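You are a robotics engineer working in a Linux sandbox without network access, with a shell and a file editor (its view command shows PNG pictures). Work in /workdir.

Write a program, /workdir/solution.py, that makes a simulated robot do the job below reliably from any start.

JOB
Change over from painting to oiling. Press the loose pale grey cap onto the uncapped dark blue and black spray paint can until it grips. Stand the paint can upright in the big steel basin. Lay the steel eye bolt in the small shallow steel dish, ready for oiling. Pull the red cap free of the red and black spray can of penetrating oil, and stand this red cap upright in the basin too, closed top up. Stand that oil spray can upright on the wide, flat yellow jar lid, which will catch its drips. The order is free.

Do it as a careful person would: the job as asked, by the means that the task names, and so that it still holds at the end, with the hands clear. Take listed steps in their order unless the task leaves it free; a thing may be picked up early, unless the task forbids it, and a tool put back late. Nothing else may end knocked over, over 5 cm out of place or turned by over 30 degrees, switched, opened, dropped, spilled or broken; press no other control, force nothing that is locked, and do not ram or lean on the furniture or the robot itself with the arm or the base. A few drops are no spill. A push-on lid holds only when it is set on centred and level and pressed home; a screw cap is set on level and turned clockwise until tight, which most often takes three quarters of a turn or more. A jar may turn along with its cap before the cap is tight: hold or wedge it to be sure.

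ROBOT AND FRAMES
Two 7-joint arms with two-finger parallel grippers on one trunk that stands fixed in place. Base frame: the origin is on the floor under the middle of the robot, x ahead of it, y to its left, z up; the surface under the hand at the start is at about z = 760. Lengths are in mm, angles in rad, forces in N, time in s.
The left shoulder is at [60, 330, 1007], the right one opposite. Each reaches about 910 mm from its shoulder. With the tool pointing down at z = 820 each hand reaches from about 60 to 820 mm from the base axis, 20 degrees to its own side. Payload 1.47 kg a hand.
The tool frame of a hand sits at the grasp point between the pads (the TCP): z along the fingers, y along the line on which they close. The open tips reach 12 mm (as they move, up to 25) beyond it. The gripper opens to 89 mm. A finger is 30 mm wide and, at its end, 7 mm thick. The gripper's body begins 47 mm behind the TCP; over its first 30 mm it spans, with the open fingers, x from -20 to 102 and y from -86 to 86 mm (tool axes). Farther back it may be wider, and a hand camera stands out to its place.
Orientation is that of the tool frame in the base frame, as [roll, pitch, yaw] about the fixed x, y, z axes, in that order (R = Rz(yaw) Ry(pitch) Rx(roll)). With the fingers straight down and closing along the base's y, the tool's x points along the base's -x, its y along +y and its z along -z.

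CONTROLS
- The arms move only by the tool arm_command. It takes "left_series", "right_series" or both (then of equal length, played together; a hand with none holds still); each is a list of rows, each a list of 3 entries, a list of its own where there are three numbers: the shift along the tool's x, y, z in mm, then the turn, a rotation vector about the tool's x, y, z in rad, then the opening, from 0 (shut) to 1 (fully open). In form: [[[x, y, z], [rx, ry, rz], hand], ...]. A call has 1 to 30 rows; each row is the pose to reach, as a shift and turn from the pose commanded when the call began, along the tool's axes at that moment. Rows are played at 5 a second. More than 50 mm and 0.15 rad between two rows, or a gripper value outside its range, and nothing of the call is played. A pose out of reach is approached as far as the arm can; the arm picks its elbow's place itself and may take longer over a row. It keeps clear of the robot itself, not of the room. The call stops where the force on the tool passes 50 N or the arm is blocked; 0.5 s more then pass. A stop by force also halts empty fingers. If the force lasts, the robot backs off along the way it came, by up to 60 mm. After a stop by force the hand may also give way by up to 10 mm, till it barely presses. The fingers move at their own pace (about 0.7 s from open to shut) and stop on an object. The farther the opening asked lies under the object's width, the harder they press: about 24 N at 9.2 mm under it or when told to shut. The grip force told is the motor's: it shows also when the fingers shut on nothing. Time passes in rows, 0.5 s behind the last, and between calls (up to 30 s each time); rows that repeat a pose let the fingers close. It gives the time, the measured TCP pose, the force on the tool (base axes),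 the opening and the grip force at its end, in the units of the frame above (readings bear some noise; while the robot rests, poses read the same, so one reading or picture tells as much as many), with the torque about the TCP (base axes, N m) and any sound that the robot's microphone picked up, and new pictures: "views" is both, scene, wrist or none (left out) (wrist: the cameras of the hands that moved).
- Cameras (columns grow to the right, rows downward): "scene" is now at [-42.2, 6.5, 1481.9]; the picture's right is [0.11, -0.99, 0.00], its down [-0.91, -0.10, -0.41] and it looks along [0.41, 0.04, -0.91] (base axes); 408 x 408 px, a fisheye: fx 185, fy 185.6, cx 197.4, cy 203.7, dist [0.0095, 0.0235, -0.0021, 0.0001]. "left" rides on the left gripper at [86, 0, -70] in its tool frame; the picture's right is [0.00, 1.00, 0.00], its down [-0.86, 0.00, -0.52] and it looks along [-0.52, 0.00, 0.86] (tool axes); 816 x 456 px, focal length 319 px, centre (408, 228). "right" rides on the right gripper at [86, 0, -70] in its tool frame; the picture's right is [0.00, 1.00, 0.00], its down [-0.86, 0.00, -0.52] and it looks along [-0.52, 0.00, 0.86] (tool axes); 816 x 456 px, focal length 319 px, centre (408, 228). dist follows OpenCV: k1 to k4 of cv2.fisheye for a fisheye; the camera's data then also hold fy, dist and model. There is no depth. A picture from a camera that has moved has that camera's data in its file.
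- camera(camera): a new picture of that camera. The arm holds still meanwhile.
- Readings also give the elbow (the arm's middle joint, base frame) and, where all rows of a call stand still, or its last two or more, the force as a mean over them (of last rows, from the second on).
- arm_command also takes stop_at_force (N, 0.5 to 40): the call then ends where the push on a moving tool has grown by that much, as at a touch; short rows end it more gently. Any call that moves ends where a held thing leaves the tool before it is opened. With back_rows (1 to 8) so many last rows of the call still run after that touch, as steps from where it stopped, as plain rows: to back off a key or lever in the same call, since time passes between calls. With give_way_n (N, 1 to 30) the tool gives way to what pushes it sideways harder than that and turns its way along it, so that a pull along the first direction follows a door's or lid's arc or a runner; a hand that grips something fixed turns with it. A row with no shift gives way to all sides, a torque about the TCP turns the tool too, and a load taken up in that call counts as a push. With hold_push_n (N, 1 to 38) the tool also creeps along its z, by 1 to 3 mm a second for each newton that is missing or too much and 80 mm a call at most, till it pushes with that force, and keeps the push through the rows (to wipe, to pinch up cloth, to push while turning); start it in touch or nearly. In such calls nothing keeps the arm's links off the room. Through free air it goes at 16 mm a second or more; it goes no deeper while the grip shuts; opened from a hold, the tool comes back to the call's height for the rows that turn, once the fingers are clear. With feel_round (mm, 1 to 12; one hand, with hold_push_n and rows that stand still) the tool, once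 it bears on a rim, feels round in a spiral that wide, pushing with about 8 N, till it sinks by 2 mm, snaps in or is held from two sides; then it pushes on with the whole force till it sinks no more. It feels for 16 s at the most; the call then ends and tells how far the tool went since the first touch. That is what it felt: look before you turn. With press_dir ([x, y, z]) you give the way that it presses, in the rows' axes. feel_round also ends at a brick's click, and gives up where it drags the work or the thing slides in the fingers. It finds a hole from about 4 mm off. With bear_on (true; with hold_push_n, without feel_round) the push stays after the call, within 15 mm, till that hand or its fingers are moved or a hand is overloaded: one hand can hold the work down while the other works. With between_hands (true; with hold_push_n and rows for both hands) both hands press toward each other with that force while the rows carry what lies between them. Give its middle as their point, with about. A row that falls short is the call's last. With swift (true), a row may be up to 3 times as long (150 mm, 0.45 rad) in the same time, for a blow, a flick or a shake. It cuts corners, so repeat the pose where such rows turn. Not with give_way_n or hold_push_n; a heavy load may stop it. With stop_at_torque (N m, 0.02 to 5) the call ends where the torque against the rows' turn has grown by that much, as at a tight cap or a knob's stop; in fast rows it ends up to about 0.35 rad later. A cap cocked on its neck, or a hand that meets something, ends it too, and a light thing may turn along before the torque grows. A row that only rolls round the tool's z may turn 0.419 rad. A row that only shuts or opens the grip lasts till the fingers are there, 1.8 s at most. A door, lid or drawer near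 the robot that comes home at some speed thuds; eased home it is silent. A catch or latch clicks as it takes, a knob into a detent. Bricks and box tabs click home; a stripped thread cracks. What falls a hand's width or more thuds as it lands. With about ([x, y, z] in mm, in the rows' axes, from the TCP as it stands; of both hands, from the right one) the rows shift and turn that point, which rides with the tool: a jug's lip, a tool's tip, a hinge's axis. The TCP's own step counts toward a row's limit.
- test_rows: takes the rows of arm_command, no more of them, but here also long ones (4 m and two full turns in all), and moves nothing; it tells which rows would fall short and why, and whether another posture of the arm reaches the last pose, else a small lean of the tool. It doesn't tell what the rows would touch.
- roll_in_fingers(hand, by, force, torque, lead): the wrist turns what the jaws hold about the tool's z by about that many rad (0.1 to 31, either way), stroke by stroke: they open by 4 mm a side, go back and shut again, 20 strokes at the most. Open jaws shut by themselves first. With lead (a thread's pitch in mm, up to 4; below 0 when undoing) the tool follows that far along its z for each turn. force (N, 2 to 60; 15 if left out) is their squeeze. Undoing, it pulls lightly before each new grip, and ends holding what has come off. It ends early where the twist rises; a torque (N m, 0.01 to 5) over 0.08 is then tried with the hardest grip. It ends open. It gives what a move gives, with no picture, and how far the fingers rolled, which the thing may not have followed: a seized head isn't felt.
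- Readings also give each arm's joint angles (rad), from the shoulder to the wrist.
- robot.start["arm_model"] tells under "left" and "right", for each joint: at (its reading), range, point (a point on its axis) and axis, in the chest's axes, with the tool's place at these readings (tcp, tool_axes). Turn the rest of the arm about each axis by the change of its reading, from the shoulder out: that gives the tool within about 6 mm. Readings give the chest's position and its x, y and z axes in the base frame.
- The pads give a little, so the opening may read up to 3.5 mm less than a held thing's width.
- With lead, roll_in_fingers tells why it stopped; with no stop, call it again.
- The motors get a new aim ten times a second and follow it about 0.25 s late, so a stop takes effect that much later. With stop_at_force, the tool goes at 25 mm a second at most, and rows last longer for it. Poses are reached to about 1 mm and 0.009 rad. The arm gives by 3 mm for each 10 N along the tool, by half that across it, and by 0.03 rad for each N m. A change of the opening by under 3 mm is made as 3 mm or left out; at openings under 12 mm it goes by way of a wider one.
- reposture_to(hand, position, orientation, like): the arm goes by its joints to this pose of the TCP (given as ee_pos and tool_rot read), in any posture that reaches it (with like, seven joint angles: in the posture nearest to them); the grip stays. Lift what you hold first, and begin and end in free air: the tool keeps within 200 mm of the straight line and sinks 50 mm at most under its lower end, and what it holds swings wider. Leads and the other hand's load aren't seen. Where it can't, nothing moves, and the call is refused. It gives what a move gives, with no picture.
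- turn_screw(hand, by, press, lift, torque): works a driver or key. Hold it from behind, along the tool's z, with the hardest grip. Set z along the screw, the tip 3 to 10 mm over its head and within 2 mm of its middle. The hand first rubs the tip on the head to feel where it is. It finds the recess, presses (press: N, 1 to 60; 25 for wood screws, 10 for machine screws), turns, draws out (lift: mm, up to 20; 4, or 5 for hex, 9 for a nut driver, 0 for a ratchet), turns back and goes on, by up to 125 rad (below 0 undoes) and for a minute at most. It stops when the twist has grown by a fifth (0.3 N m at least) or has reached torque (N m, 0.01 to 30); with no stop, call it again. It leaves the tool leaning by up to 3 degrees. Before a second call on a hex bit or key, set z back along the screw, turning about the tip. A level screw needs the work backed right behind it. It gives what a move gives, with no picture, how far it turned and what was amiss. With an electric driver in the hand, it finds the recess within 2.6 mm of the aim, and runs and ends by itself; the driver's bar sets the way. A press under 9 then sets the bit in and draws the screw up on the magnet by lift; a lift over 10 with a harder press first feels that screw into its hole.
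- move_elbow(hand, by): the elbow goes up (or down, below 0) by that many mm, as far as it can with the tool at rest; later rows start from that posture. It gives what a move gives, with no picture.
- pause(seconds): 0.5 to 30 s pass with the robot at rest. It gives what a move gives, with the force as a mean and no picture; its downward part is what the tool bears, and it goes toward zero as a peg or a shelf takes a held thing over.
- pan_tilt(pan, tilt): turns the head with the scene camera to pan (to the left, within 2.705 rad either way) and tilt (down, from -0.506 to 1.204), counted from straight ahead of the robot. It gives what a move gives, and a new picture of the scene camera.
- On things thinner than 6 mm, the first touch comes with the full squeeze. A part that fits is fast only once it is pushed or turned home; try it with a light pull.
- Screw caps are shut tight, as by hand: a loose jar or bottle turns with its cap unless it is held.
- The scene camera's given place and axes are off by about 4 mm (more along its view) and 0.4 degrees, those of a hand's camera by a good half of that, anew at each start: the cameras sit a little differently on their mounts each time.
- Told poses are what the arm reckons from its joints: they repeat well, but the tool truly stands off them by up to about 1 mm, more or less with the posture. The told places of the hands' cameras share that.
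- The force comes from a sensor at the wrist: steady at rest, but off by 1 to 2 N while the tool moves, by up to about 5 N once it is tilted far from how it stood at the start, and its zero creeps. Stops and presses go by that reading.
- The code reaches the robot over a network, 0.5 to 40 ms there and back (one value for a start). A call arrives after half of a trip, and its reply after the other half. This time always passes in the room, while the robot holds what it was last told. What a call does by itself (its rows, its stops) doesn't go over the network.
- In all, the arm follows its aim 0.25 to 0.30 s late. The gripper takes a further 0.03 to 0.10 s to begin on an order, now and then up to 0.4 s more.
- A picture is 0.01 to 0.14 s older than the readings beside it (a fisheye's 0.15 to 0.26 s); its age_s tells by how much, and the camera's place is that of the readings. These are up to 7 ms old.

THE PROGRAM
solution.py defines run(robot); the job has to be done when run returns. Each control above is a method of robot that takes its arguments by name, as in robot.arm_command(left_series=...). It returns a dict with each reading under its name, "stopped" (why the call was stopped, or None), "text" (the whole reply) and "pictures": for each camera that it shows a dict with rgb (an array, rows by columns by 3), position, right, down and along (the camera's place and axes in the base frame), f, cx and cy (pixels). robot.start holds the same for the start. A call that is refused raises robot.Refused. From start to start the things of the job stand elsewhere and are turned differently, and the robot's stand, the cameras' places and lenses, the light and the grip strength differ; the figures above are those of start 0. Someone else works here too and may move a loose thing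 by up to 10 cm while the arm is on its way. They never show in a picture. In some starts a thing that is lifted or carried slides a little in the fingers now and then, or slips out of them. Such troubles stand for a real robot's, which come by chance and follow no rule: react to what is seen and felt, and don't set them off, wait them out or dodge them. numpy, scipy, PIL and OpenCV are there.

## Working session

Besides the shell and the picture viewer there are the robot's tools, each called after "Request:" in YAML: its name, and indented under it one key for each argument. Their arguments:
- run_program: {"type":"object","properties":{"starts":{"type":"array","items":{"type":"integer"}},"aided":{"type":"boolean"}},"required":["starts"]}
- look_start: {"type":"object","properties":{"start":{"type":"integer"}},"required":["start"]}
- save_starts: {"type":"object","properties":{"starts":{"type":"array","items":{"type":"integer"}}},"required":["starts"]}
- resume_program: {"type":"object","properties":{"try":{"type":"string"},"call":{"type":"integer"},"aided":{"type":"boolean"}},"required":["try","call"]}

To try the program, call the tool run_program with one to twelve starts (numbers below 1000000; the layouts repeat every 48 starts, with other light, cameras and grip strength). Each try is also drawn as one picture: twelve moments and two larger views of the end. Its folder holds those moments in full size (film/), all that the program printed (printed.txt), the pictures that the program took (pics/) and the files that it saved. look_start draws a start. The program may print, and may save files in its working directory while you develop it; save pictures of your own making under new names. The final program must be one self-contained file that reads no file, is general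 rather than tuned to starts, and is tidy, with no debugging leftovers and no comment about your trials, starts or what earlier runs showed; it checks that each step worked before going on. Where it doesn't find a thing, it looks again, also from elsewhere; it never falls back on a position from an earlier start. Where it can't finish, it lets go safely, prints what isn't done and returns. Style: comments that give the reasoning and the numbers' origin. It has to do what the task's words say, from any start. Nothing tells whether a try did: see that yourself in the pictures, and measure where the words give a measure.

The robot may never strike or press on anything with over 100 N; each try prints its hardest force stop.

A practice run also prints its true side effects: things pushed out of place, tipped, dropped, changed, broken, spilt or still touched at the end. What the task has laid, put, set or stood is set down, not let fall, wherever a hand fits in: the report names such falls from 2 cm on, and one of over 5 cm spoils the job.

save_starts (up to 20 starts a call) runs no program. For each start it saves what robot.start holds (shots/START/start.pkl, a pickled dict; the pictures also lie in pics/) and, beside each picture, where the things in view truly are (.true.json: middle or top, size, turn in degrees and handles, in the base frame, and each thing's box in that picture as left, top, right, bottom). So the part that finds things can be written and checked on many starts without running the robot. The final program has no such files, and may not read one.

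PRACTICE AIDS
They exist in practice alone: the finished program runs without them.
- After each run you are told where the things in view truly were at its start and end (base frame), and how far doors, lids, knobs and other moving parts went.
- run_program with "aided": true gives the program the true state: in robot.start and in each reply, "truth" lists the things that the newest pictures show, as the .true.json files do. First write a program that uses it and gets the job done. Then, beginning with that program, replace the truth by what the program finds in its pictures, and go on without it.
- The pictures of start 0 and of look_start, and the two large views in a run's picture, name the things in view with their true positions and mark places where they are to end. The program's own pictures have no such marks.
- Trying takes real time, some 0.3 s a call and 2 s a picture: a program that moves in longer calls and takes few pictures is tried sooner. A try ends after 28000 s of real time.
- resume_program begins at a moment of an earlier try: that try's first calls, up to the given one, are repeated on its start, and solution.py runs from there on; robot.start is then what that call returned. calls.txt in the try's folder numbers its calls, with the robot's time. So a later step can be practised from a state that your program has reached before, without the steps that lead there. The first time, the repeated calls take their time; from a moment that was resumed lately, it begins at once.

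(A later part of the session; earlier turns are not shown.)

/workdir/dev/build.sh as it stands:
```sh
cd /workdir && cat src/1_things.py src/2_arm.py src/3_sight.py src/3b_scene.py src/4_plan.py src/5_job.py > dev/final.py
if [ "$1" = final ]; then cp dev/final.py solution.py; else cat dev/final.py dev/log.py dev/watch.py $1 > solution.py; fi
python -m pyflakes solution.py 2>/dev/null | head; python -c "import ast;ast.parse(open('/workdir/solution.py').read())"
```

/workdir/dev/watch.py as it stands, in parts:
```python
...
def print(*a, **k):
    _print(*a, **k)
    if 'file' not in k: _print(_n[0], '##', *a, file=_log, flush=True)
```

Request:
run_program:
  starts: [1021]
  aided: false

```text
start 1021: the program ran to its end; ended at 235 s after 159 calls; force stops 0; side effects: none; picture: runs/043_start1021/film.png
truly, at the start (base frame, mm): spray can middle [676.0, 27.0, 849.0], turned 92.0 degrees; steel basin middle [570.0, -280.0, 797.0], turned -90.0 degrees; eye bolt middle [424.0, 220.0, 764.0], turned -55.0 degrees; steel parts dish middle [523.0, 379.0, 781.0], turned 89.0 degrees; penetrating oil can middle [704.0, 120.0, 841.0], turned -131.0 degrees; lid middle [704.0, 120.0, 913.0], turned -131.0 degrees; yellow jar lid middle [680.0, 300.0, 768.0], turned -90.0 degrees; lid middle [500.0, -50.0, 786.0], turned -90.0 degrees
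truly, at the end (base frame, mm): spray can middle [533.0, -268.0, 853.0], turned 76.0 degrees; steel basin middle [570.0, -280.0, 797.0], turned -90.0 degrees; eye bolt middle [526.0, 379.0, 778.0], turned 0.0 degrees; steel parts dish middle [523.0, 379.0, 781.0], turned 89.0 degrees; penetrating oil can middle [682.0, 300.0, 857.0], turned -54.0 degrees; lid middle [608.0, -269.0, 787.0], turned -180.0 degrees; yellow jar lid middle [680.0, 300.0, 768.0], turned -90.0 degrees; lid middle [533.0, -268.0, 937.0], turned -106.0 degrees
truly, parts that move: top middle drawer unit drawer slides from 0 (shut) to 455 (open) mm: 0 at the start, 0 to 0 on the way, 0 at the end; green motor shaft turns from 0 (shut) to 360 (open) degrees: -0 at the start, -0 to -0 on the way, -0 at the end; second middle drawer unit drawer slides from 0 (shut) to 455 (open) mm: 0 at the start, 0 to 0 on the way, 0 at the end; blue pliers handle turns from 0 (shut) to 32 (open) degrees: 0 at the start, 0 to 0 on the way, 0 at the end; red pliers handle turns from 0 (shut) to 32 (open) degrees: -0 at the start, -0 to -0 on the way, -0 at the end; third middle drawer unit drawer slides from 0 (shut) to 455 (open) mm: 0 at the start, 0 to 0 on the way, 0 at the end; parts case latch turns from 0 (shut) to 90 (open) degrees: -0 at the start, -0 to -0 on the way, -0 at the end; top left drawer unit drawer slides from 0 (shut) to 455 (open) mm: 0 at the start, 0 to 0 on the way, 0 at the end
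Next: pull the red cap off the oil can
Next: stand the oil can on the yellow lid
Next: set the grey cap on the paint can
Next: stand the paint can in the basin
Next: lay the eye bolt in the dish
The job is done.
```

View /workdir/runs/043_start1021/film.png

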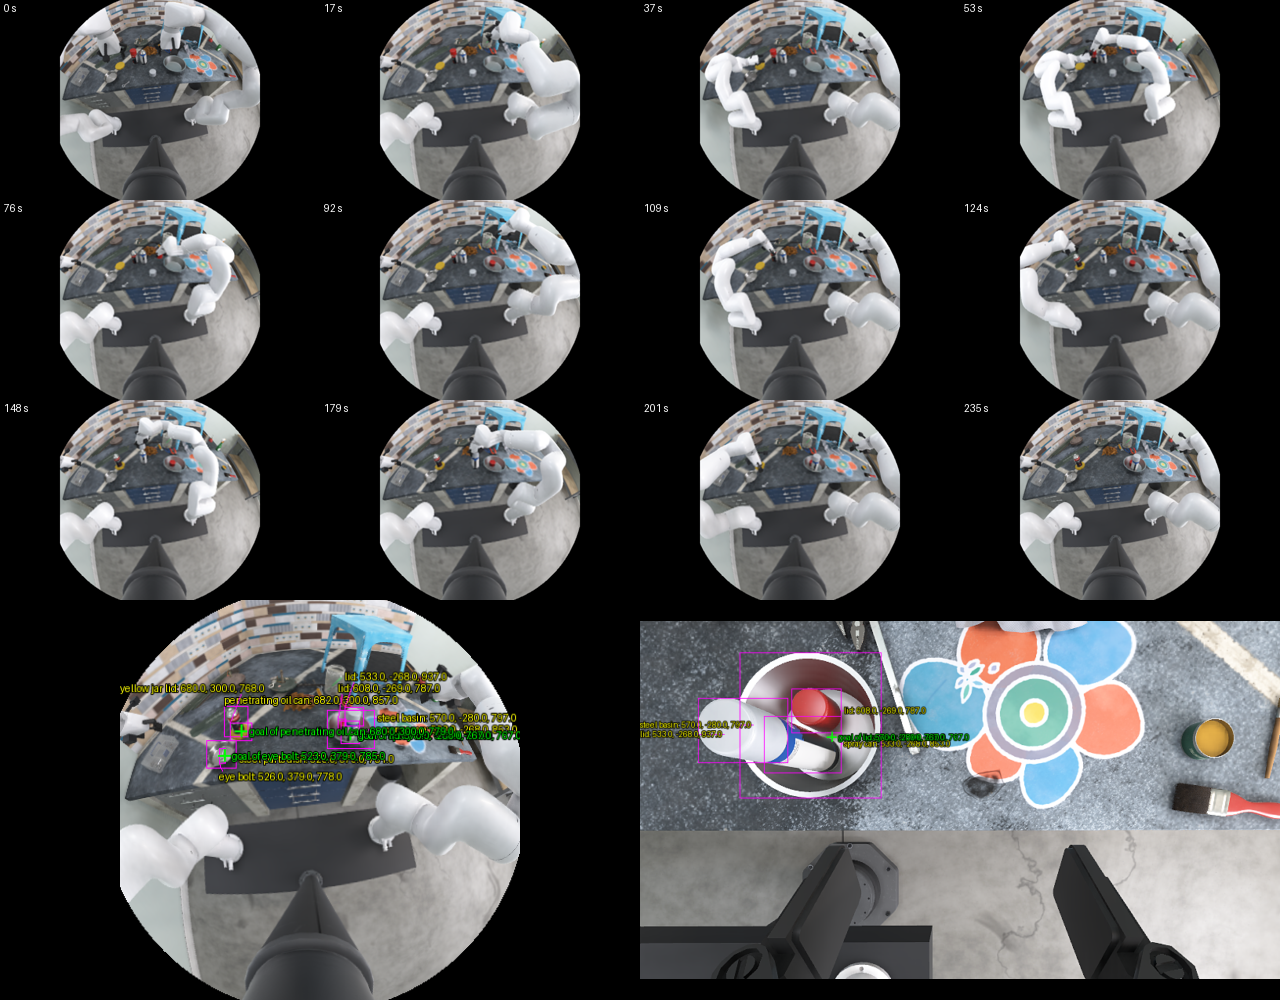

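Request:
run_program:
  starts: [1029,1030,1031,1032,1033,1034,1035,1036,1037,1038,1039,1040]
  aided: false

```text
start 1029: the program ran to its end; ended at 292 s after 189 calls; force stops 0; side effects: none; picture: runs/044_start1029/film.png
truly, at the start (base frame, mm): spray can middle [621.0, 180.0, 849.0], turned -109.0 degrees; steel basin middle [620.0, -230.0, 797.0], turned -90.0 degrees; eye bolt middle [509.0, 267.0, 764.0], turned 172.0 degrees; steel parts dish middle [533.0, 582.0, 781.0], turned 179.0 degrees; penetrating oil can middle [817.0, 173.0, 841.0], turned 172.0 degrees; lid middle [817.0, 173.0, 913.0], turned 172.0 degrees; yellow jar lid middle [730.0, 350.0, 768.0], turned -90.0 degrees; lid middle [550.0, 0.0, 786.0], turned -90.0 degrees
truly, at the end (base frame, mm): spray can middle [585.0, -212.0, 853.0], turned -140.0 degrees; steel basin middle [620.0, -230.0, 797.0], turned -90.0 degrees; eye bolt middle [534.0, 582.0, 778.0], turned -150.0 degrees; steel parts dish middle [533.0, 582.0, 781.0], turned 179.0 degrees; penetrating oil can middle [731.0, 351.0, 857.0], turned -172.0 degrees; lid middle [660.0, -231.0, 787.0], turned 58.0 degrees; yellow jar lid middle [730.0, 350.0, 768.0], turned -90.0 degrees; lid middle [585.0, -212.0, 937.0], turned -106.0 degrees
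truly, parts that move: top middle drawer unit drawer slides from 0 (shut) to 455 (open) mm: 0 at the start, 0 to 0 on the way, 0 at the end; blue pliers handle turns from 0 (shut) to 32 (open) degrees: 0 at the start, 0 to 0 on the way, 0 at the end; second middle drawer unit drawer slides from 0 (shut) to 455 (open) mm: 0 at the start, 0 to 0 on the way, 0 at the end; red pliers handle turns from 0 (shut) to 32 (open) degrees: -0 at the start, -0 to -0 on the way, -0 at the end; third middle drawer unit drawer slides from 0 (shut) to 455 (open) mm: 0 at the start, 0 to 0 on the way, 0 at the end; top left drawer unit drawer slides from 0 (shut) to 455 (open) mm: 0 at the start, 0 to 0 on the way, 0 at the end; parts case lid turns from 0 (shut) to 115 (open) degrees: -0 at the start, -0 to -0 on the way, -0 at the end; second left drawer unit drawer slides from 0 (shut) to 455 (open) mm: 0 at the start, 0 to 0 on the way, 0 at the end
Next: pull the red cap off the oil can
Next: pull the red cap off the oil can
Next: stand the oil can on the yellow lid
Next: set the grey cap on the paint can
Next: stand the paint can in the basin
Next: lay the eye bolt in the dish
The job is done.

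start 1030: the program ran to its end; ended at 237 s after 153 calls; force stops 0; side effects: none; picture: runs/044_start1030/film.png
truly, at the start (base frame, mm): spray can middle [707.0, 108.0, 849.0], turned -132.0 degrees; steel basin middle [570.0, -230.0, 797.0], turned -90.0 degrees; eye bolt middle [503.0, 105.0, 764.0], turned -122.0 degrees; steel parts dish middle [471.0, 304.0, 781.0], turned 91.0 degrees; penetrating oil can middle [652.0, 214.0, 841.0], turned -93.0 degrees; lid middle [652.0, 214.0, 913.0], turned -93.0 degrees; yellow jar lid middle [680.0, 350.0, 768.0], turned -90.0 degrees; lid middle [500.0, 0.0, 786.0], turned -90.0 degrees
truly, at the end (base frame, mm): spray can middle [532.0, -219.0, 853.0], turned -147.0 degrees; steel basin middle [570.0, -230.0, 797.0], turned -90.0 degrees; eye bolt middle [475.0, 304.0, 778.0], turned -180.0 degrees; steel parts dish middle [471.0, 304.0, 781.0], turned 91.0 degrees; penetrating oil can middle [682.0, 349.0, 857.0], turned -78.0 degrees; lid middle [608.0, -220.0, 787.0], turned -133.0 degrees; yellow jar lid middle [680.0, 350.0, 768.0], turned -90.0 degrees; lid middle [532.0, -219.0, 937.0], turned -103.0 degrees
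truly, parts that move: top middle drawer unit drawer slides from 0 (shut) to 455 (open) mm: 0 at the start, 0 to 0 on the way, 0 at the end; second middle drawer unit drawer slides from 0 (shut) to 455 (open) mm: 0 at the start, 0 to 0 on the way, 0 at the end; green motor shaft turns from 0 (shut) to 360 (open) degrees: -0 at the start, -0 to -0 on the way, -0 at the end; blue pliers handle turns from 0 (shut) to 32 (open) degrees: 0 at the start, 0 to 0 on the way, 0 at the end; third middle drawer unit drawer slides from 0 (shut) to 455 (open) mm: 0 at the start, 0 to 0 on the way, 0 at the end; red pliers handle turns from 0 (shut) to 32 (open) degrees: -0 at the start, -0 to -0 on the way, -0 at the end
Next: pull the red cap off the oil can
Next: stand the oil can on the yellow lid
Next: set the grey cap on the paint can
Next: stand the paint can in the basin
Next: lay the eye bolt in the dish
The job is done.

start 1031: the program ran to its end; ended at 267 s after 178 calls; force stops 0; side effects: none; picture: runs/044_start1031/film.png
truly, at the start (base frame, mm): spray can middle [528.0, -65.0, 849.0], turned 180.0 degrees; steel basin middle [520.0, -230.0, 797.0], turned -90.0 degrees; eye bolt middle [411.0, 122.0, 764.0], turned -93.0 degrees; steel parts dish middle [462.0, 284.0, 781.0], turned -110.0 degrees; penetrating oil can middle [774.0, 155.0, 841.0], turned 76.0 degrees; lid middle [774.0, 155.0, 913.0], turned 76.0 degrees; yellow jar lid middle [630.0, 350.0, 768.0], turned -90.0 degrees; lid middle [450.0, 0.0, 786.0], turned -90.0 degrees
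truly, at the end (base frame, mm): spray can middle [538.0, -194.0, 853.0], turned 166.0 degrees; steel basin middle [520.0, -230.0, 797.0], turned -90.0 degrees; eye bolt middle [464.0, 284.0, 778.0], turned -15.0 degrees; steel parts dish middle [462.0, 284.0, 781.0], turned -110.0 degrees; penetrating oil can middle [632.0, 350.0, 857.0], turned 95.0 degrees; lid middle [499.0, -269.0, 788.0], turned 49.0 degrees; yellow jar lid middle [630.0, 350.0, 768.0], turned -90.0 degrees; lid middle [538.0, -194.0, 937.0], turned -88.0 degrees
truly, parts that move: top middle drawer unit drawer slides from 0 (shut) to 455 (open) mm: 0 at the start, 0 to 0 on the way, 0 at the end; blue pliers handle turns from 0 (shut) to 32 (open) degrees: 0 at the start, 0 to 0 on the way, 0 at the end; second middle drawer unit drawer slides from 0 (shut) to 455 (open) mm: 0 at the start, 0 to 0 on the way, 0 at the end; red pliers handle turns from 0 (shut) to 32 (open) degrees: -0 at the start, -0 to -0 on the way, -0 at the end; third middle drawer unit drawer slides from 0 (shut) to 455 (open) mm: 0 at the start, 0 to 0 on the way, 0 at the end
Next: pull the red cap off the oil can
Next: pull the red cap off the oil can
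Next: stand the oil can on the yellow lid
Next: set the grey cap on the paint can
Next: stand the paint can in the basin
Next: lay the eye bolt in the dish
The job is done.

start 1032: the program ran to its end; ended at 269 s after 187 calls; force stops 0; side effects: none; picture: runs/044_start1032/film.png
truly, at the start (base frame, mm): spray can middle [768.0, -102.0, 849.0], turned -13.0 degrees; steel basin middle [620.0, -280.0, 797.0], turned -90.0 degrees; eye bolt middle [639.0, 54.0, 764.0], turned 94.0 degrees; steel parts dish middle [525.0, 391.0, 781.0], turned 148.0 degrees; penetrating oil can middle [722.0, 36.0, 841.0], turned 100.0 degrees; lid middle [722.0, 36.0, 913.0], turned 100.0 degrees; yellow jar lid middle [730.0, 300.0, 768.0], turned -90.0 degrees; lid middle [550.0, -50.0, 786.0], turned -90.0 degrees
truly, at the end (base frame, mm): spray can middle [582.0, -291.0, 853.0], turned -14.0 degrees; steel basin middle [620.0, -280.0, 797.0], turned -90.0 degrees; eye bolt middle [525.0, 391.0, 778.0], turned 180.0 degrees; steel parts dish middle [525.0, 391.0, 781.0], turned 148.0 degrees; penetrating oil can middle [731.0, 301.0, 857.0], turned 122.0 degrees; lid middle [656.0, -272.0, 787.0], turned 44.0 degrees; yellow jar lid middle [730.0, 300.0, 768.0], turned -90.0 degrees; lid middle [582.0, -291.0, 937.0], turned -109.0 degrees
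truly, parts that move: top middle drawer unit drawer slides from 0 (shut) to 455 (open) mm: 0 at the start, 0 to 0 on the way, 0 at the end; second middle drawer unit drawer slides from 0 (shut) to 455 (open) mm: 0 at the start, 0 to 0 on the way, 0 at the end; blue pliers handle turns from 0 (shut) to 32 (open) degrees: 0 at the start, 0 to 0 on the way, 0 at the end; red pliers handle turns from 0 (shut) to 32 (open) degrees: -0 at the start, -0 to -0 on the way, -0 at the end; third middle drawer unit drawer slides from 0 (shut) to 455 (open) mm: 0 at the start, 0 to 0 on the way, 0 at the end; top left drawer unit drawer slides from 0 (shut) to 455 (open) mm: 0 at the start, 0 to 0 on the way, 0 at the end; parts case latch turns from 0 (shut) to 90 (open) degrees: -0 at the start, -0 to -0 on the way, -0 at the end
Next: pull the red cap off the oil can
Next: stand the oil can on the yellow lid
Next: set the grey cap on the paint can
Next: stand the paint can in the basin
Next: lay the eye bolt in the dish
  the eye bolt slipped from the fingers
Next: lay the eye bolt in the dish
The job is done.

start 1033: the program ran to its end; ended at 223 s after 156 calls; force stops 0; side effects: none; picture: runs/044_start1033/film.png
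truly, at the start (base frame, mm): spray can middle [595.0, 9.0, 849.0], turned -20.0 degrees; steel basin middle [570.0, -230.0, 797.0], turned -90.0 degrees; eye bolt middle [443.0, 224.0, 764.0], turned 109.0 degrees; steel parts dish middle [464.0, 576.0, 781.0], turned 47.0 degrees; penetrating oil can middle [655.0, 171.0, 841.0], turned 16.0 degrees; lid middle [655.0, 171.0, 913.0], turned 16.0 degrees; yellow jar lid middle [680.0, 350.0, 768.0], turned -90.0 degrees; lid middle [500.0, 0.0, 786.0], turned -90.0 degrees
truly, at the end (base frame, mm): spray can middle [537.0, -211.0, 853.0], turned -35.0 degrees; steel basin middle [570.0, -230.0, 797.0], turned -90.0 degrees; eye bolt middle [465.0, 576.0, 778.0], turned -150.0 degrees; steel parts dish middle [464.0, 576.0, 781.0], turned 47.0 degrees; penetrating oil can middle [681.0, 349.0, 857.0], turned 29.0 degrees; lid middle [610.0, -229.0, 787.0], turned -54.0 degrees; yellow jar lid middle [680.0, 350.0, 768.0], turned -90.0 degrees; lid middle [537.0, -211.0, 937.0], turned -120.0 degrees
truly, parts that move: top middle drawer unit drawer slides from 0 (shut) to 455 (open) mm: 0 at the start, 0 to 0 on the way, 0 at the end; second middle drawer unit drawer slides from 0 (shut) to 455 (open) mm: 0 at the start, 0 to 0 on the way, 0 at the end; green motor shaft turns from 0 (shut) to 360 (open) degrees: -0 at the start, -0 to -0 on the way, -0 at the end; blue pliers handle turns from 0 (shut) to 32 (open) degrees: 0 at the start, 0 to 0 on the way, 0 at the end; red pliers handle turns from 0 (shut) to 32 (open) degrees: -0 at the start, -0 to -0 on the way, -0 at the end; parts case latch turns from 0 (shut) to 90 (open) degrees: -0 at the start, -0 to -0 on the way, -0 at the end; top left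 drawer unit drawer slides from 0 (shut) to 455 (open) mm: 0 at the start, 0 to 0 on the way, 0 at the end; parts case lid turns from 0 (shut) to 115 (open) degrees: -0 at the start, -0 to -0 on the way, -0 at the end
Next: pull the red cap off the oil can
Next: stand the oil can on the yellow lid
Next: set the grey cap on the paint can
Next: stand the paint can in the basin
Next: lay the eye bolt in the dish
The job is done.

start 1034: the program ran to its end; ended at 625 s after 426 calls; force stops 0; side effects: none; picture: runs/044_start1034/film.png
truly, at the start (base frame, mm): spray can middle [539.0, 102.0, 849.0], turned -167.0 degrees; steel basin middle [570.0, -230.0, 797.0], turned -90.0 degrees; eye bolt middle [435.0, 114.0, 764.0], turned -1.0 degrees; steel parts dish middle [501.0, 340.0, 781.0], turned 93.0 degrees; penetrating oil can middle [702.0, 173.0, 841.0], turned -150.0 degrees; lid middle [702.0, 173.0, 913.0], turned -150.0 degrees; yellow jar lid middle [680.0, 350.0, 768.0], turned -90.0 degrees; lid middle [500.0, 0.0, 786.0], turned -90.0 degrees
truly, at the end (base frame, mm): spray can middle [536.0, -210.0, 853.0], turned 177.0 degrees; steel basin middle [570.0, -230.0, 797.0], turned -90.0 degrees; eye bolt middle [500.0, 340.0, 778.0], turned 165.0 degrees; steel parts dish middle [501.0, 340.0, 781.0], turned 93.0 degrees; penetrating oil can middle [680.0, 350.0, 857.0], turned -134.0 degrees; lid middle [610.0, -226.0, 787.0], turned 126.0 degrees; yellow jar lid middle [680.0, 350.0, 768.0], turned -90.0 degrees; lid middle [536.0, -210.0, 937.0], turned 156.0 degrees
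truly, parts that move: top middle drawer unit drawer slides from 0 (shut) to 455 (open) mm: 0 at the start, 0 to 0 on the way, 0 at the end; blue pliers handle turns from 0 (shut) to 32 (open) degrees: 0 at the start, 0 to 0 on the way, 0 at the end; green motor shaft turns from 0 (shut) to 360 (open) degrees: -0 at the start, -0 to -0 on the way, -0 at the end; second middle drawer unit drawer slides from 0 (shut) to 455 (open) mm: 0 at the start, 0 to 0 on the way, 0 at the end; red pliers handle turns from 0 (shut) to 32 (open) degrees: -0 at the start, -0 to -0 on the way, -0 at the end; third middle drawer unit drawer slides from 0 (shut) to 455 (open) mm: 0 at the start, 0 to 0 on the way, 0 at the end
Next: pull the red cap off the oil can
Next: pull the red cap off the oil can
Next: stand the oil can on the yellow lid
Next: set the grey cap on the paint can
  the grey cap slipped from the fingers
Next: stand the grey cap up again
  the grey cap has moved
Next: set the grey cap on the paint can
  the grey cap has moved
Next: stand the grey cap up again
  the grey cap has moved
Next: set the grey cap on the paint can
  the grey cap has moved
Next: stand the grey cap up again
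  the grey cap has moved
Next: set the grey cap on the paint can
  the grey cap has moved
Next: stand the grey cap up again
  the grey cap has moved
Next: set the grey cap on the paint can
  the grey cap has moved
Next: stand the grey cap up again
  the grey cap has moved
Next: set the grey cap on the paint can
  the grey cap has moved
Next: stand the grey cap up again
  the grey cap has moved
Next: set the grey cap on the paint can
  the grey cap has moved
Next: stand the grey cap up again
Next: stand the grey cap up again
  the grey cap has moved
Next: stand the grey cap up again
  no hand can do that with the grey cap
Next: lay the eye bolt in the dish
  the eye bolt slipped from the fingers
Next: lay the eye bolt in the dish
Next: stand the grey cap up again
  no hand can do that with the grey cap
Next: stand the grey cap up again
Next: set the grey cap on the paint can
Next: stand the paint can in the basin
The job is done.

start 1035: the program ran to its end; ended at 267 s after 187 calls; force stops 0; side effects: none; picture: runs/044_start1035/film.png
truly, at the start (base frame, mm): spray can middle [730.0, 84.0, 849.0], turned -60.0 degrees; steel basin middle [620.0, -230.0, 797.0], turned -90.0 degrees; eye bolt middle [470.0, 190.0, 764.0], turned -54.0 degrees; steel parts dish middle [586.0, 519.0, 781.0], turned -15.0 degrees; penetrating oil can middle [700.0, 200.0, 841.0], turned -90.0 degrees; lid middle [700.0, 200.0, 913.0], turned -90.0 degrees; yellow jar lid middle [730.0, 350.0, 768.0], turned -90.0 degrees; lid middle [550.0, 0.0, 786.0], turned -90.0 degrees
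truly, at the end (base frame, mm): spray can middle [651.0, -201.0, 853.0], turned -75.0 degrees; steel basin middle [620.0, -230.0, 797.0], turned -90.0 degrees; eye bolt middle [589.0, 520.0, 778.0], turned 15.0 degrees; steel parts dish middle [586.0, 519.0, 781.0], turned -15.0 degrees; penetrating oil can middle [732.0, 350.0, 857.0], turned -75.0 degrees; lid middle [595.0, -259.0, 787.0], turned -120.0 degrees; yellow jar lid middle [730.0, 350.0, 768.0], turned -90.0 degrees; lid middle [651.0, -201.0, 937.0], turned -105.0 degrees
truly, parts that move: top middle drawer unit drawer slides from 0 (shut) to 455 (open) mm: 0 at the start, 0 to 0 on the way, 0 at the end; green motor shaft turns from 0 (shut) to 360 (open) degrees: -0 at the start, -0 to -0 on the way, -0 at the end; second middle drawer unit drawer slides from 0 (shut) to 455 (open) mm: 0 at the start, 0 to 0 on the way, 0 at the end; blue pliers handle turns from 0 (shut) to 32 (open) degrees: 0 at the start, 0 to 0 on the way, 0 at the end; red pliers handle turns from 0 (shut) to 32 (open) degrees: -0 at the start, -0 to -0 on the way, -0 at the end; third middle drawer unit drawer slides from 0 (shut) to 455 (open) mm: 0 at the start, 0 to 0 on the way, 0 at the end; parts case latch turns from 0 (shut) to 90 (open) degrees: -0 at the start, -0 to -0 on the way, -0 at the end; top left drawer unit drawer slides from 0 (shut) to 455 (open) mm: 0 at the start, 0 to 0 on the way, 0 at the end
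Next: pull the red cap off the oil can
Next: pull the red cap off the oil can
Next: stand the oil can on the yellow lid
Next: set the grey cap on the paint can
Next: stand the paint can in the basin
Next: lay the eye bolt in the dish
The job is done.

start 1036: the program ran to its end; ended at 235 s after 163 calls; force stops 0; side effects: none; picture: runs/044_start1036/film.png
truly, at the start (base frame, mm): spray can middle [713.0, -97.0, 849.0], turned -101.0 degrees; steel basin middle [570.0, -330.0, 797.0], turned -90.0 degrees; eye bolt middle [462.0, 7.0, 764.0], turned -145.0 degrees; steel parts dish middle [471.0, 419.0, 781.0], turned 50.0 degrees; penetrating oil can middle [679.0, 12.0, 841.0], turned -134.0 degrees; lid middle [679.0, 12.0, 913.0], turned -134.0 degrees; yellow jar lid middle [680.0, 250.0, 768.0], turned -90.0 degrees; lid middle [500.0, -100.0, 786.0], turned -90.0 degrees
truly, at the end (base frame, mm): spray can middle [528.0, -328.0, 853.0], turned -116.0 degrees; steel basin middle [570.0, -330.0, 797.0], turned -90.0 degrees; eye bolt middle [472.0, 418.0, 778.0], turned -165.0 degrees; steel parts dish middle [471.0, 419.0, 781.0], turned 50.0 degrees; penetrating oil can middle [682.0, 252.0, 857.0], turned -119.0 degrees; lid middle [609.0, -330.0, 787.0], turned 142.0 degrees; yellow jar lid middle [680.0, 250.0, 768.0], turned -90.0 degrees; lid middle [528.0, -328.0, 937.0], turned -105.0 degrees; parts case latch middle [607.0, 716.0, 810.0], turned to -0.0 degrees (shut 0.0, open 90.0)
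truly, parts that move: parts case latch turns from 0 (shut) to 90 (open) degrees: -0 at the start, -0 to -0 on the way, -0 at the end; top middle drawer unit drawer slides from 0 (shut) to 455 (open) mm: 0 at the start, 0 to 0 on the way, 0 at the end; green motor shaft turns from 0 (shut) to 360 (open) degrees: -0 at the start, -0 to -0 on the way, -0 at the end; second middle drawer unit drawer slides from 0 (shut) to 455 (open) mm: 0 at the start, 0 to 0 on the way, 0 at the end; blue pliers handle turns from 0 (shut) to 32 (open) degrees: 0 at the start, 0 to 0 on the way, 0 at the end; red pliers handle turns from 0 (shut) to 32 (open) degrees: -0 at the start, -0 to -0 on the way, -0 at the end; third middle drawer unit drawer slides from 0 (shut) to 455 (open) mm: 0 at the start, 0 to 0 on the way, 0 at the end; top left drawer unit drawer slides from 0 (shut) to 455 (open) mm: 0 at the start, 0 to 0 on the way, 0 at the end
Next: pull the red cap off the oil can
Next: stand the oil can on the yellow lid
Next: set the grey cap on the paint can
Next: stand the paint can in the basin
Next: lay the eye bolt in the dish
The job is done.

start 1037: the program ran to its end; ended at 352 s after 243 calls; force stops 0; side effects: none; picture: runs/044_start1037/film.png
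truly, at the start (base frame, mm): spray can middle [705.0, -42.0, 849.0], turned -98.0 degrees; steel basin middle [620.0, -230.0, 797.0], turned -90.0 degrees; eye bolt middle [500.0, 425.0, 764.0], turned -18.0 degrees; steel parts dish middle [563.0, 608.0, 781.0], turned 76.0 degrees; penetrating oil can middle [833.0, 176.0, 841.0], turned -80.0 degrees; lid middle [833.0, 176.0, 913.0], turned -80.0 degrees; yellow jar lid middle [730.0, 350.0, 768.0], turned -90.0 degrees; lid middle [550.0, 0.0, 786.0], turned -90.0 degrees
truly, at the end (base frame, mm): spray can middle [656.0, -210.0, 853.0], turned -111.0 degrees; steel basin middle [620.0, -230.0, 797.0], turned -90.0 degrees; eye bolt middle [564.0, 609.0, 778.0], turned 30.0 degrees; steel parts dish middle [563.0, 608.0, 781.0], turned 76.0 degrees; penetrating oil can middle [731.0, 350.0, 857.0], turned -50.0 degrees; lid middle [588.0, -253.0, 787.0], turned -125.0 degrees; yellow jar lid middle [730.0, 350.0, 768.0], turned -90.0 degrees; lid middle [656.0, -210.0, 937.0], turned -103.0 degrees
truly, parts that move: top middle drawer unit drawer slides from 0 (shut) to 455 (open) mm: 0 at the start, 0 to 0 on the way, 0 at the end; second middle drawer unit drawer slides from 0 (shut) to 455 (open) mm: 0 at the start, 0 to 0 on the way, 0 at the end; blue pliers handle turns from 0 (shut) to 32 (open) degrees: 0 at the start, 0 to 0 on the way, 0 at the end; red pliers handle turns from 0 (shut) to 32 (open) degrees: -0 at the start, -0 to -0 on the way, -0 at the end; third middle drawer unit drawer slides from 0 (shut) to 455 (open) mm: 0 at the start, 0 to 0 on the way, 0 at the end; top left drawer unit drawer slides from 0 (shut) to 455 (open) mm: 0 at the start, 0 to 0 on the way, 0 at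 the end; parts case lid turns from 0 (shut) to 115 (open) degrees: -0 at the start, -0 to -0 on the way, -0 at the end; second left drawer unit drawer slides from 0 (shut) to 455 (open) mm: 0 at the start, 0 to 0 on the way, 0 at the end
Next: pull the red cap off the oil can
Next: pull the red cap off the oil can
Next: stand the oil can on the yellow lid
Next: set the grey cap on the paint can
Next: stand the paint can in the basin
Next: lay the eye bolt in the dish
  the fingers missed the eye bolt
Next: lay the eye bolt in the dish
  the eye bolt slipped from the fingers
Next: lay the eye bolt in the dish
  the eye bolt slipped from the fingers
Next: lay the eye bolt in the dish
The job is done.

start 1038: the program ran to its end; ended at 236 s after 158 calls; force stops 0; side effects: none; picture: runs/044_start1038/film.png
truly, at the start (base frame, mm): spray can middle [619.0, 0.0, 849.0], turned -73.0 degrees; steel basin middle [570.0, -230.0, 797.0], turned -90.0 degrees; eye bolt middle [507.0, 126.0, 764.0], turned -17.0 degrees; steel parts dish middle [468.0, 405.0, 781.0], turned 2.0 degrees; penetrating oil can middle [664.0, 169.0, 841.0], turned 1.0 degrees; lid middle [664.0, 169.0, 913.0], turned 1.0 degrees; yellow jar lid middle [680.0, 350.0, 768.0], turned -90.0 degrees; lid middle [500.0, 0.0, 786.0], turned -90.0 degrees
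truly, at the end (base frame, mm): spray can middle [531.0, -220.0, 853.0], turned -87.0 degrees; steel basin middle [570.0, -230.0, 797.0], turned -90.0 degrees; eye bolt middle [470.0, 403.0, 778.0], turned 1.0 degrees; steel parts dish middle [468.0, 405.0, 781.0], turned 2.0 degrees; penetrating oil can middle [682.0, 349.0, 857.0], turned 15.0 degrees; lid middle [605.0, -219.0, 787.0], turned -50.0 degrees; yellow jar lid middle [680.0, 350.0, 768.0], turned -90.0 degrees; lid middle [531.0, -220.0, 937.0], turned -120.0 degrees
truly, parts that move: top middle drawer unit drawer slides from 0 (shut) to 455 (open) mm: 0 at the start, 0 to 0 on the way, 0 at the end; green motor shaft turns from 0 (shut) to 360 (open) degrees: -0 at the start, -0 to -0 on the way, -0 at the end; second middle drawer unit drawer slides from 0 (shut) to 455 (open) mm: 0 at the start, 0 to 0 on the way, 0 at the end; blue pliers handle turns from 0 (shut) to 32 (open) degrees: 0 at the start, 0 to 0 on the way, 0 at the end; red pliers handle turns from 0 (shut) to 32 (open) degrees: -0 at the start, -0 to -0 on the way, -0 at the end; third middle drawer unit drawer slides from 0 (shut) to 455 (open) mm: 0 at the start, 0 to 0 on the way, 0 at the end; top left drawer unit drawer slides from 0 (shut) to 455 (open) mm: 0 at the start, 0 to 0 on the way, 0 at the end
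Next: pull the red cap off the oil can
Next: stand the oil can on the yellow lid
Next: set the grey cap on the paint can
Next: stand the paint can in the basin
Next: lay the eye bolt in the dish
The job is done.

start 1039: the program ran to its end; ended at 229 s after 158 calls; force stops 0; side effects: none; picture: runs/044_start1039/film.png
truly, at the start (base frame, mm): spray can middle [538.0, 95.0, 849.0], turned -138.0 degrees; steel basin middle [620.0, -230.0, 797.0], turned -90.0 degrees; eye bolt middle [606.0, 250.0, 764.0], turned -164.0 degrees; steel parts dish middle [545.0, 456.0, 781.0], turned -5.0 degrees; penetrating oil can middle [707.0, 143.0, 841.0], turned 113.0 degrees; lid middle [707.0, 143.0, 913.0], turned 113.0 degrees; yellow jar lid middle [730.0, 350.0, 768.0], turned -90.0 degrees; lid middle [550.0, 0.0, 786.0], turned -90.0 degrees
truly, at the end (base frame, mm): spray can middle [582.0, -217.0, 853.0], turned -168.0 degrees; steel basin middle [620.0, -230.0, 797.0], turned -90.0 degrees; eye bolt middle [548.0, 455.0, 778.0], turned -165.0 degrees; steel parts dish middle [545.0, 456.0, 781.0], turned -5.0 degrees; penetrating oil can middle [734.0, 350.0, 857.0], turned 128.0 degrees; lid middle [659.0, -220.0, 787.0], turned 73.0 degrees; yellow jar lid middle [730.0, 350.0, 768.0], turned -90.0 degrees; lid middle [582.0, -217.0, 937.0], turned -120.0 degrees
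truly, parts that move: top middle drawer unit drawer slides from 0 (shut) to 455 (open) mm: 0 at the start, 0 to 0 on the way, 0 at the end; green motor shaft turns from 0 (shut) to 360 (open) degrees: -0 at the start, -0 to -0 on the way, -0 at the end; second middle drawer unit drawer slides from 0 (shut) to 455 (open) mm: 0 at the start, 0 to 0 on the way, 0 at the end; blue pliers handle turns from 0 (shut) to 32 (open) degrees: 0 at the start, 0 to 0 on the way, 0 at the end; red pliers handle turns from 0 (shut) to 32 (open) degrees: -0 at the start, -0 to -0 on the way, -0 at the end; third middle drawer unit drawer slides from 0 (shut) to 455 (open) mm: 0 at the start, 0 to 0 on the way, 0 at the end; parts case latch turns from 0 (shut) to 90 (open) degrees: -0 at the start, -0 to -0 on the way, -0 at the end; top left drawer unit drawer slides from 0 (shut) to 455 (open) mm: 0 at the start, 0 to 0 on the way, 0 at the end
Next: pull the red cap off the oil can
Next: stand the oil can on the yellow lid
Next: set the grey cap on the paint can
Next: stand the paint can in the basin
Next: lay the eye bolt in the dish
The job is done.

start 1040: the program ran to its end; ended at 244 s after 164 calls; force stops 0; side effects: none; picture: runs/044_start1040/film.png
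truly, at the start (base frame, mm): spray can middle [428.0, -170.0, 849.0], turned 17.0 degrees; steel basin middle [370.0, -380.0, 797.0], turned -90.0 degrees; eye bolt middle [226.0, 63.0, 764.0], turned -96.0 degrees; steel parts dish middle [299.0, 326.0, 781.0], turned 18.0 degrees; penetrating oil can middle [632.0, 24.0, 841.0], turned 69.0 degrees; lid middle [632.0, 24.0, 913.0], turned 69.0 degrees; yellow jar lid middle [480.0, 200.0, 768.0], turned -90.0 degrees; lid middle [300.0, -150.0, 786.0], turned -90.0 degrees; brown rag middle [667.0, -150.0, 774.0], its own corners [[600.0, -57.0, 761.0], [596.0, -207.0, 761.0], [714.0, -201.0, 761.0], [747.0, -135.0, 761.0]], 45% lying open; blue pliers middle [621.0, -378.0, 766.0], turned -159.0 degrees; blue pliers handle middle [636.0, -390.0, 766.0], turned to 0.0 degrees (shut 0.0, open 32.0); red pliers middle [610.0, -430.0, 770.0], turned -179.0 degrees; pry bar middle [508.0, -487.0, 767.0], turned -162.0 degrees; red pliers handle middle [618.0, -453.0, 773.0], turned to -0.0 degrees (shut 0.0, open 32.0); small screwdriver middle [742.0, -202.0, 765.0], turned 64.0 degrees
truly, at the end (base frame, mm): spray can middle [343.0, -352.0, 853.0], turned -14.0 degrees; steel basin middle [370.0, -380.0, 797.0], turned -90.0 degrees; eye bolt middle [301.0, 325.0, 778.0], turned 0.0 degrees; steel parts dish middle [299.0, 326.0, 781.0], turned 18.0 degrees; penetrating oil can middle [480.0, 198.0, 857.0], turned 82.0 degrees; lid middle [408.0, -393.0, 787.0], turned -21.0 degrees; yellow jar lid middle [480.0, 200.0, 768.0], turned -90.0 degrees; lid middle [343.0, -352.0, 937.0], turned -121.0 degrees; parts case latch middle [407.0, 666.0, 810.0], turned to -0.0 degrees (shut 0.0, open 90.0); pry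 bar middle [508.0, -487.0, 767.0], turned -162.0 degrees; parts case lid middle [444.0, 750.0, 825.0], turned to -0.0 degrees (shut 0.0, open 115.0); hex nut middle [483.0, 678.0, 767.0], turned -90.0 degrees; red pliers handle middle [618.0, -453.0, 773.0], turned to -0.0 degrees (shut 0.0, open 32.0); hex nut middle [514.0, 699.0, 767.0], turned -70.0 degrees; parts case middle [443.0, 748.0, 790.0], turned -24.0 degrees; red pliers middle [610.0, -430.0, 770.0], turned -179.0 degrees
truly, parts that move: blue pliers handle turns from 0 (shut) to 32 (open) degrees: 0 at the start, 0 to 0 on the way, 0 at the end; red pliers handle turns from 0 (shut) to 32 (open) degrees: -0 at the start, -0 to -0 on the way, -0 at the end; parts case latch turns from 0 (shut) to 90 (open) degrees: -0 at the start, -0 to -0 on the way, -0 at the end; parts case lid turns from 0 (shut) to 115 (open) degrees: -0 at the start, -0 to -0 on the way, -0 at the end; green motor shaft turns from 0 (shut) to 360 (open) degrees: -0 at the start, -0 to -0 on the way, -0 at the end; top middle drawer unit drawer slides from 0 (shut) to 455 (open) mm: 0 at the start, 0 to 0 on the way, 0 at the end; second middle drawer unit drawer slides from 0 (shut) to 455 (open) mm: 0 at the start, 0 to 0 on the way, 0 at the end; second left drawer unit drawer slides from 0 (shut) to 455 (open) mm: 0 at the start, 0 to 0 on the way, 0 at the end
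Next: pull the red cap off the oil can
Next: stand the oil can on the yellow lid
Next: set the grey cap on the paint can
Next: stand the paint can in the basin
Next: lay the eye bolt in the dish
The job is done.
```

```bash
cd /workdir; cp solution.py dev/final_v4.py; rm -rf src_v4; cp -r src src_v4; sh dev/build.sh; cat dev/lg.sh
```

```text
#!/bin/bash
# lg.sh rundir from to
awk -v a=$2 -v b=$3 '$1>=a && $1<=b' $1/log.txt | sed -E 's/<work<run//; s/<<module>//; s/ +/ /g; s/\[ /[/g; s/arm_co //; s/stopped in row/STOP/; s/\((left|right) hand\)//; s/the force on the tool changed.*/force/; s/; the commanded.*//' | cut -c1-${4:-190}
```

Request:
run_program:
  starts: [1034]
  aided: true

```text
start 1034: the program ran to its end; ended at 311 s after 222 calls; force stops 0; side effects: none; picture: runs/045_start1034/film.png
truly, at the start (base frame, mm): spray can middle [539.0, 102.0, 849.0], turned -167.0 degrees; steel basin middle [570.0, -230.0, 797.0], turned -90.0 degrees; eye bolt middle [435.0, 114.0, 764.0], turned -1.0 degrees; steel parts dish middle [501.0, 340.0, 781.0], turned 93.0 degrees; penetrating oil can middle [702.0, 173.0, 841.0], turned -150.0 degrees; lid middle [702.0, 173.0, 913.0], turned -150.0 degrees; yellow jar lid middle [680.0, 350.0, 768.0], turned -90.0 degrees; lid middle [500.0, 0.0, 786.0], turned -90.0 degrees
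truly, at the end (base frame, mm): spray can middle [535.0, -210.0, 853.0], turned 162.0 degrees; steel basin middle [570.0, -230.0, 797.0], turned -90.0 degrees; eye bolt middle [501.0, 341.0, 778.0], turned 0.0 degrees; steel parts dish middle [501.0, 340.0, 781.0], turned 93.0 degrees; penetrating oil can middle [682.0, 351.0, 857.0], turned -150.0 degrees; lid middle [613.0, -228.0, 787.0], turned 107.0 degrees; yellow jar lid middle [680.0, 350.0, 768.0], turned -90.0 degrees; lid middle [535.0, -210.0, 937.0], turned -106.0 degrees
truly, parts that move: top middle drawer unit drawer slides from 0 (shut) to 455 (open) mm: 0 at the start, 0 to 0 on the way, 0 at the end; blue pliers handle turns from 0 (shut) to 32 (open) degrees: 0 at the start, 0 to 0 on the way, 0 at the end; green motor shaft turns from 0 (shut) to 360 (open) degrees: -0 at the start, -0 to -0 on the way, -0 at the end; second middle drawer unit drawer slides from 0 (shut) to 455 (open) mm: 0 at the start, 0 to 0 on the way, 0 at the end; red pliers handle turns from 0 (shut) to 32 (open) degrees: -0 at the start, -0 to -0 on the way, -0 at the end; third middle drawer unit drawer slides from 0 (shut) to 455 (open) mm: 0 at the start, 0 to 0 on the way, 0 at the end
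Next: pull the red cap off the oil can
Next: pull the red cap off the oil can
Next: pull the red cap off the oil can
Next: stand the oil can on the yellow lid
Next: set the grey cap on the paint can
Next: stand the paint can in the basin
Next: lay the eye bolt in the dish
  the eye bolt slipped from the fingers
Next: lay the eye bolt in the dish
The job is done.
```

```bash
cd /workdir/runs/044_start1034; head -c 600 calls.txt; echo; sed -n '95,175p' calls.txt | cut -c1-110; ls pics | wc -l; ls pics | sed -n '60,70p'
```

```text
1 0.0 s camera
2 0.3 s camera
3 2.0 s arm_command
4 4.8 s reposture_to
5 6.4 s arm_command
6 9.2 s reposture_to
7 11.5 s arm_command
8 11.5 s camera
9 12.4 s arm_command
10 14.0 s reposture_to
11 16.2 s arm_command
12 16.2 s camera
13 28.4 s arm_command
14 30.0 s reposture_to
15 33.0 s arm_command
16 33.7 s arm_command
17 33.7 s camera
18 34.8 s arm_command
19 34.8 s camera
20 35.7 s arm_command
21 38.5 s arm_command
22 38.5 s camera
23 39.8 s arm_command
24 40.8 s arm_command
25 46.3 s arm_command
26 46.3 s camera
27 47.1 s arm_command
28 48.5 s arm_command
29 50.4 s arm_command
30 50.4 s cam
95 148.2 s arm_command
96 148.2 s camera
97 150.5 s arm_command
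98 152.1 s reposture_to
99 155.5 s arm_command
100 155.5 s camera
101 157.2 s arm_command
102 157.2 s camera
103 158.3 s arm_command
104 158.3 s camera
105 159.1 s arm_command
106 159.9 s arm_command
107 162.6 s arm_command
108 162.6 s camera
109 163.9 s arm_command
110 164.8 s arm_command
111 167.3 s arm_command
112 168.5 s arm_command
113 171.0 s pause
114 172.7 s arm_command
115 174.8 s reposture_to
116 177.7 s arm_command
117 177.7 s camera
118 178.6 s arm_command
119 180.9 s reposture_to
120 183.0 s arm_command
121 183.0 s camera
122 190.4 s arm_command
123 191.9 s reposture_to
124 196.3 s arm_command
125 196.3 s camera
126 197.7 s arm_command
127 197.7 s camera
128 198.8 s arm_command
129 198.8 s camera
130 199.7 s arm_command
131 202.4 s arm_command
132 202.4 s camera
133 204.5 s arm_command
134 206.4 s arm_command
135 206.4 s camera
136 208.5 s arm_command
137 208.5 s camera
138 216.6 s arm_command
139 216.6 s camera
140 217.9 s arm_command
141 217.9 s camera
142 219.7 s arm_command
143 219.7 s camera
144 220.6 s arm_command
145 223.3 s arm_command
146 223.3 s camera
147 224.5 s arm_command
148 226.7 s arm_command
149 226.7 s camera
150 228.1 s arm_command
151 228.1 s camera
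152 235.3 s arm_command
153 235.3 s camera
154 236.5 s arm_command
155 236.5 s camera
156 237.6 s arm_command
157 237.6 s camera
158 238.5 s arm_command
159 241.2 s arm_command
160 241.2 s camera
161 242.5 s arm_command
162 244.6 s arm_command
163 244.6 s camera
164 246.0 s arm_command
165 246.0 s camera
166 253.1 s arm_command
167 253.1 s camera
168 254.5 s arm_command
169 254.5 s camera
170 255.6 s arm_command
171 255.6 s camera
172 256.5 s arm_command
173 259.2 s arm_command
174 259.2 s camera
175 260.4 s arm_command
266
113_left.png
116_left.json
116_left.png
121_right.json
121_right.png
123_right.json
123_right.png
125_right.json
125_right.png
129_right.json
129_right.png
```

```bash
cd /workdir/runs/044_start1034; cat pics/125_right.json | head -c 700; echo; python - <<'E'
import cv2,glob,json,numpy as np,re
fs=sorted(glob.glob('pics/*.png'))
ns=[int(re.match(r'pics/(\d+)',f)[1]) for f in fs]
print([n for n in ns if 140<n<215])
E
```

```text
{"position": [527.8, 19.1, 943.4], "right": [0.5021, -0.8648, -0.0021], "down": [-0.8478, -0.4927, 0.1965], "along": [-0.171, -0.0969, -0.9805], "f": 319.0, "cx": 408.0, "cy": 228.0, "age_s": 0.041}
[145, 150, 152, 154, 157, 160, 163, 165, 167, 170, 173, 176, 178, 181, 183, 185, 188, 191, 193, 196, 198, 200, 203, 206, 208, 211, 213]
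```

```bash
cd /workdir/runs/044_start1034; python - <<'E'
import cv2,glob,json,numpy as np,re
fs=sorted(glob.glob('pics/*.png'))
sel=[f for f in fs if 129<=int(re.match(r'pics/(\d+)',f)[1])<=183]
ims=[]
for f in sel[:20]:
    im=cv2.resize(cv2.imread(f),(408,228),interpolation=cv2.INTER_AREA); cv2.putText(im,f[5:-4],(3,15),0,0.5,(0,255,255),1); ims.append(im)
while len(ims)%4: ims.append(0*ims[0])
cv2.imwrite('/workdir/dev/m1034.png',np.vstack([np.hstack(ims[i:i+4]) for i in range(0,len(ims),4)]))
E
```

```text
(no output)
```

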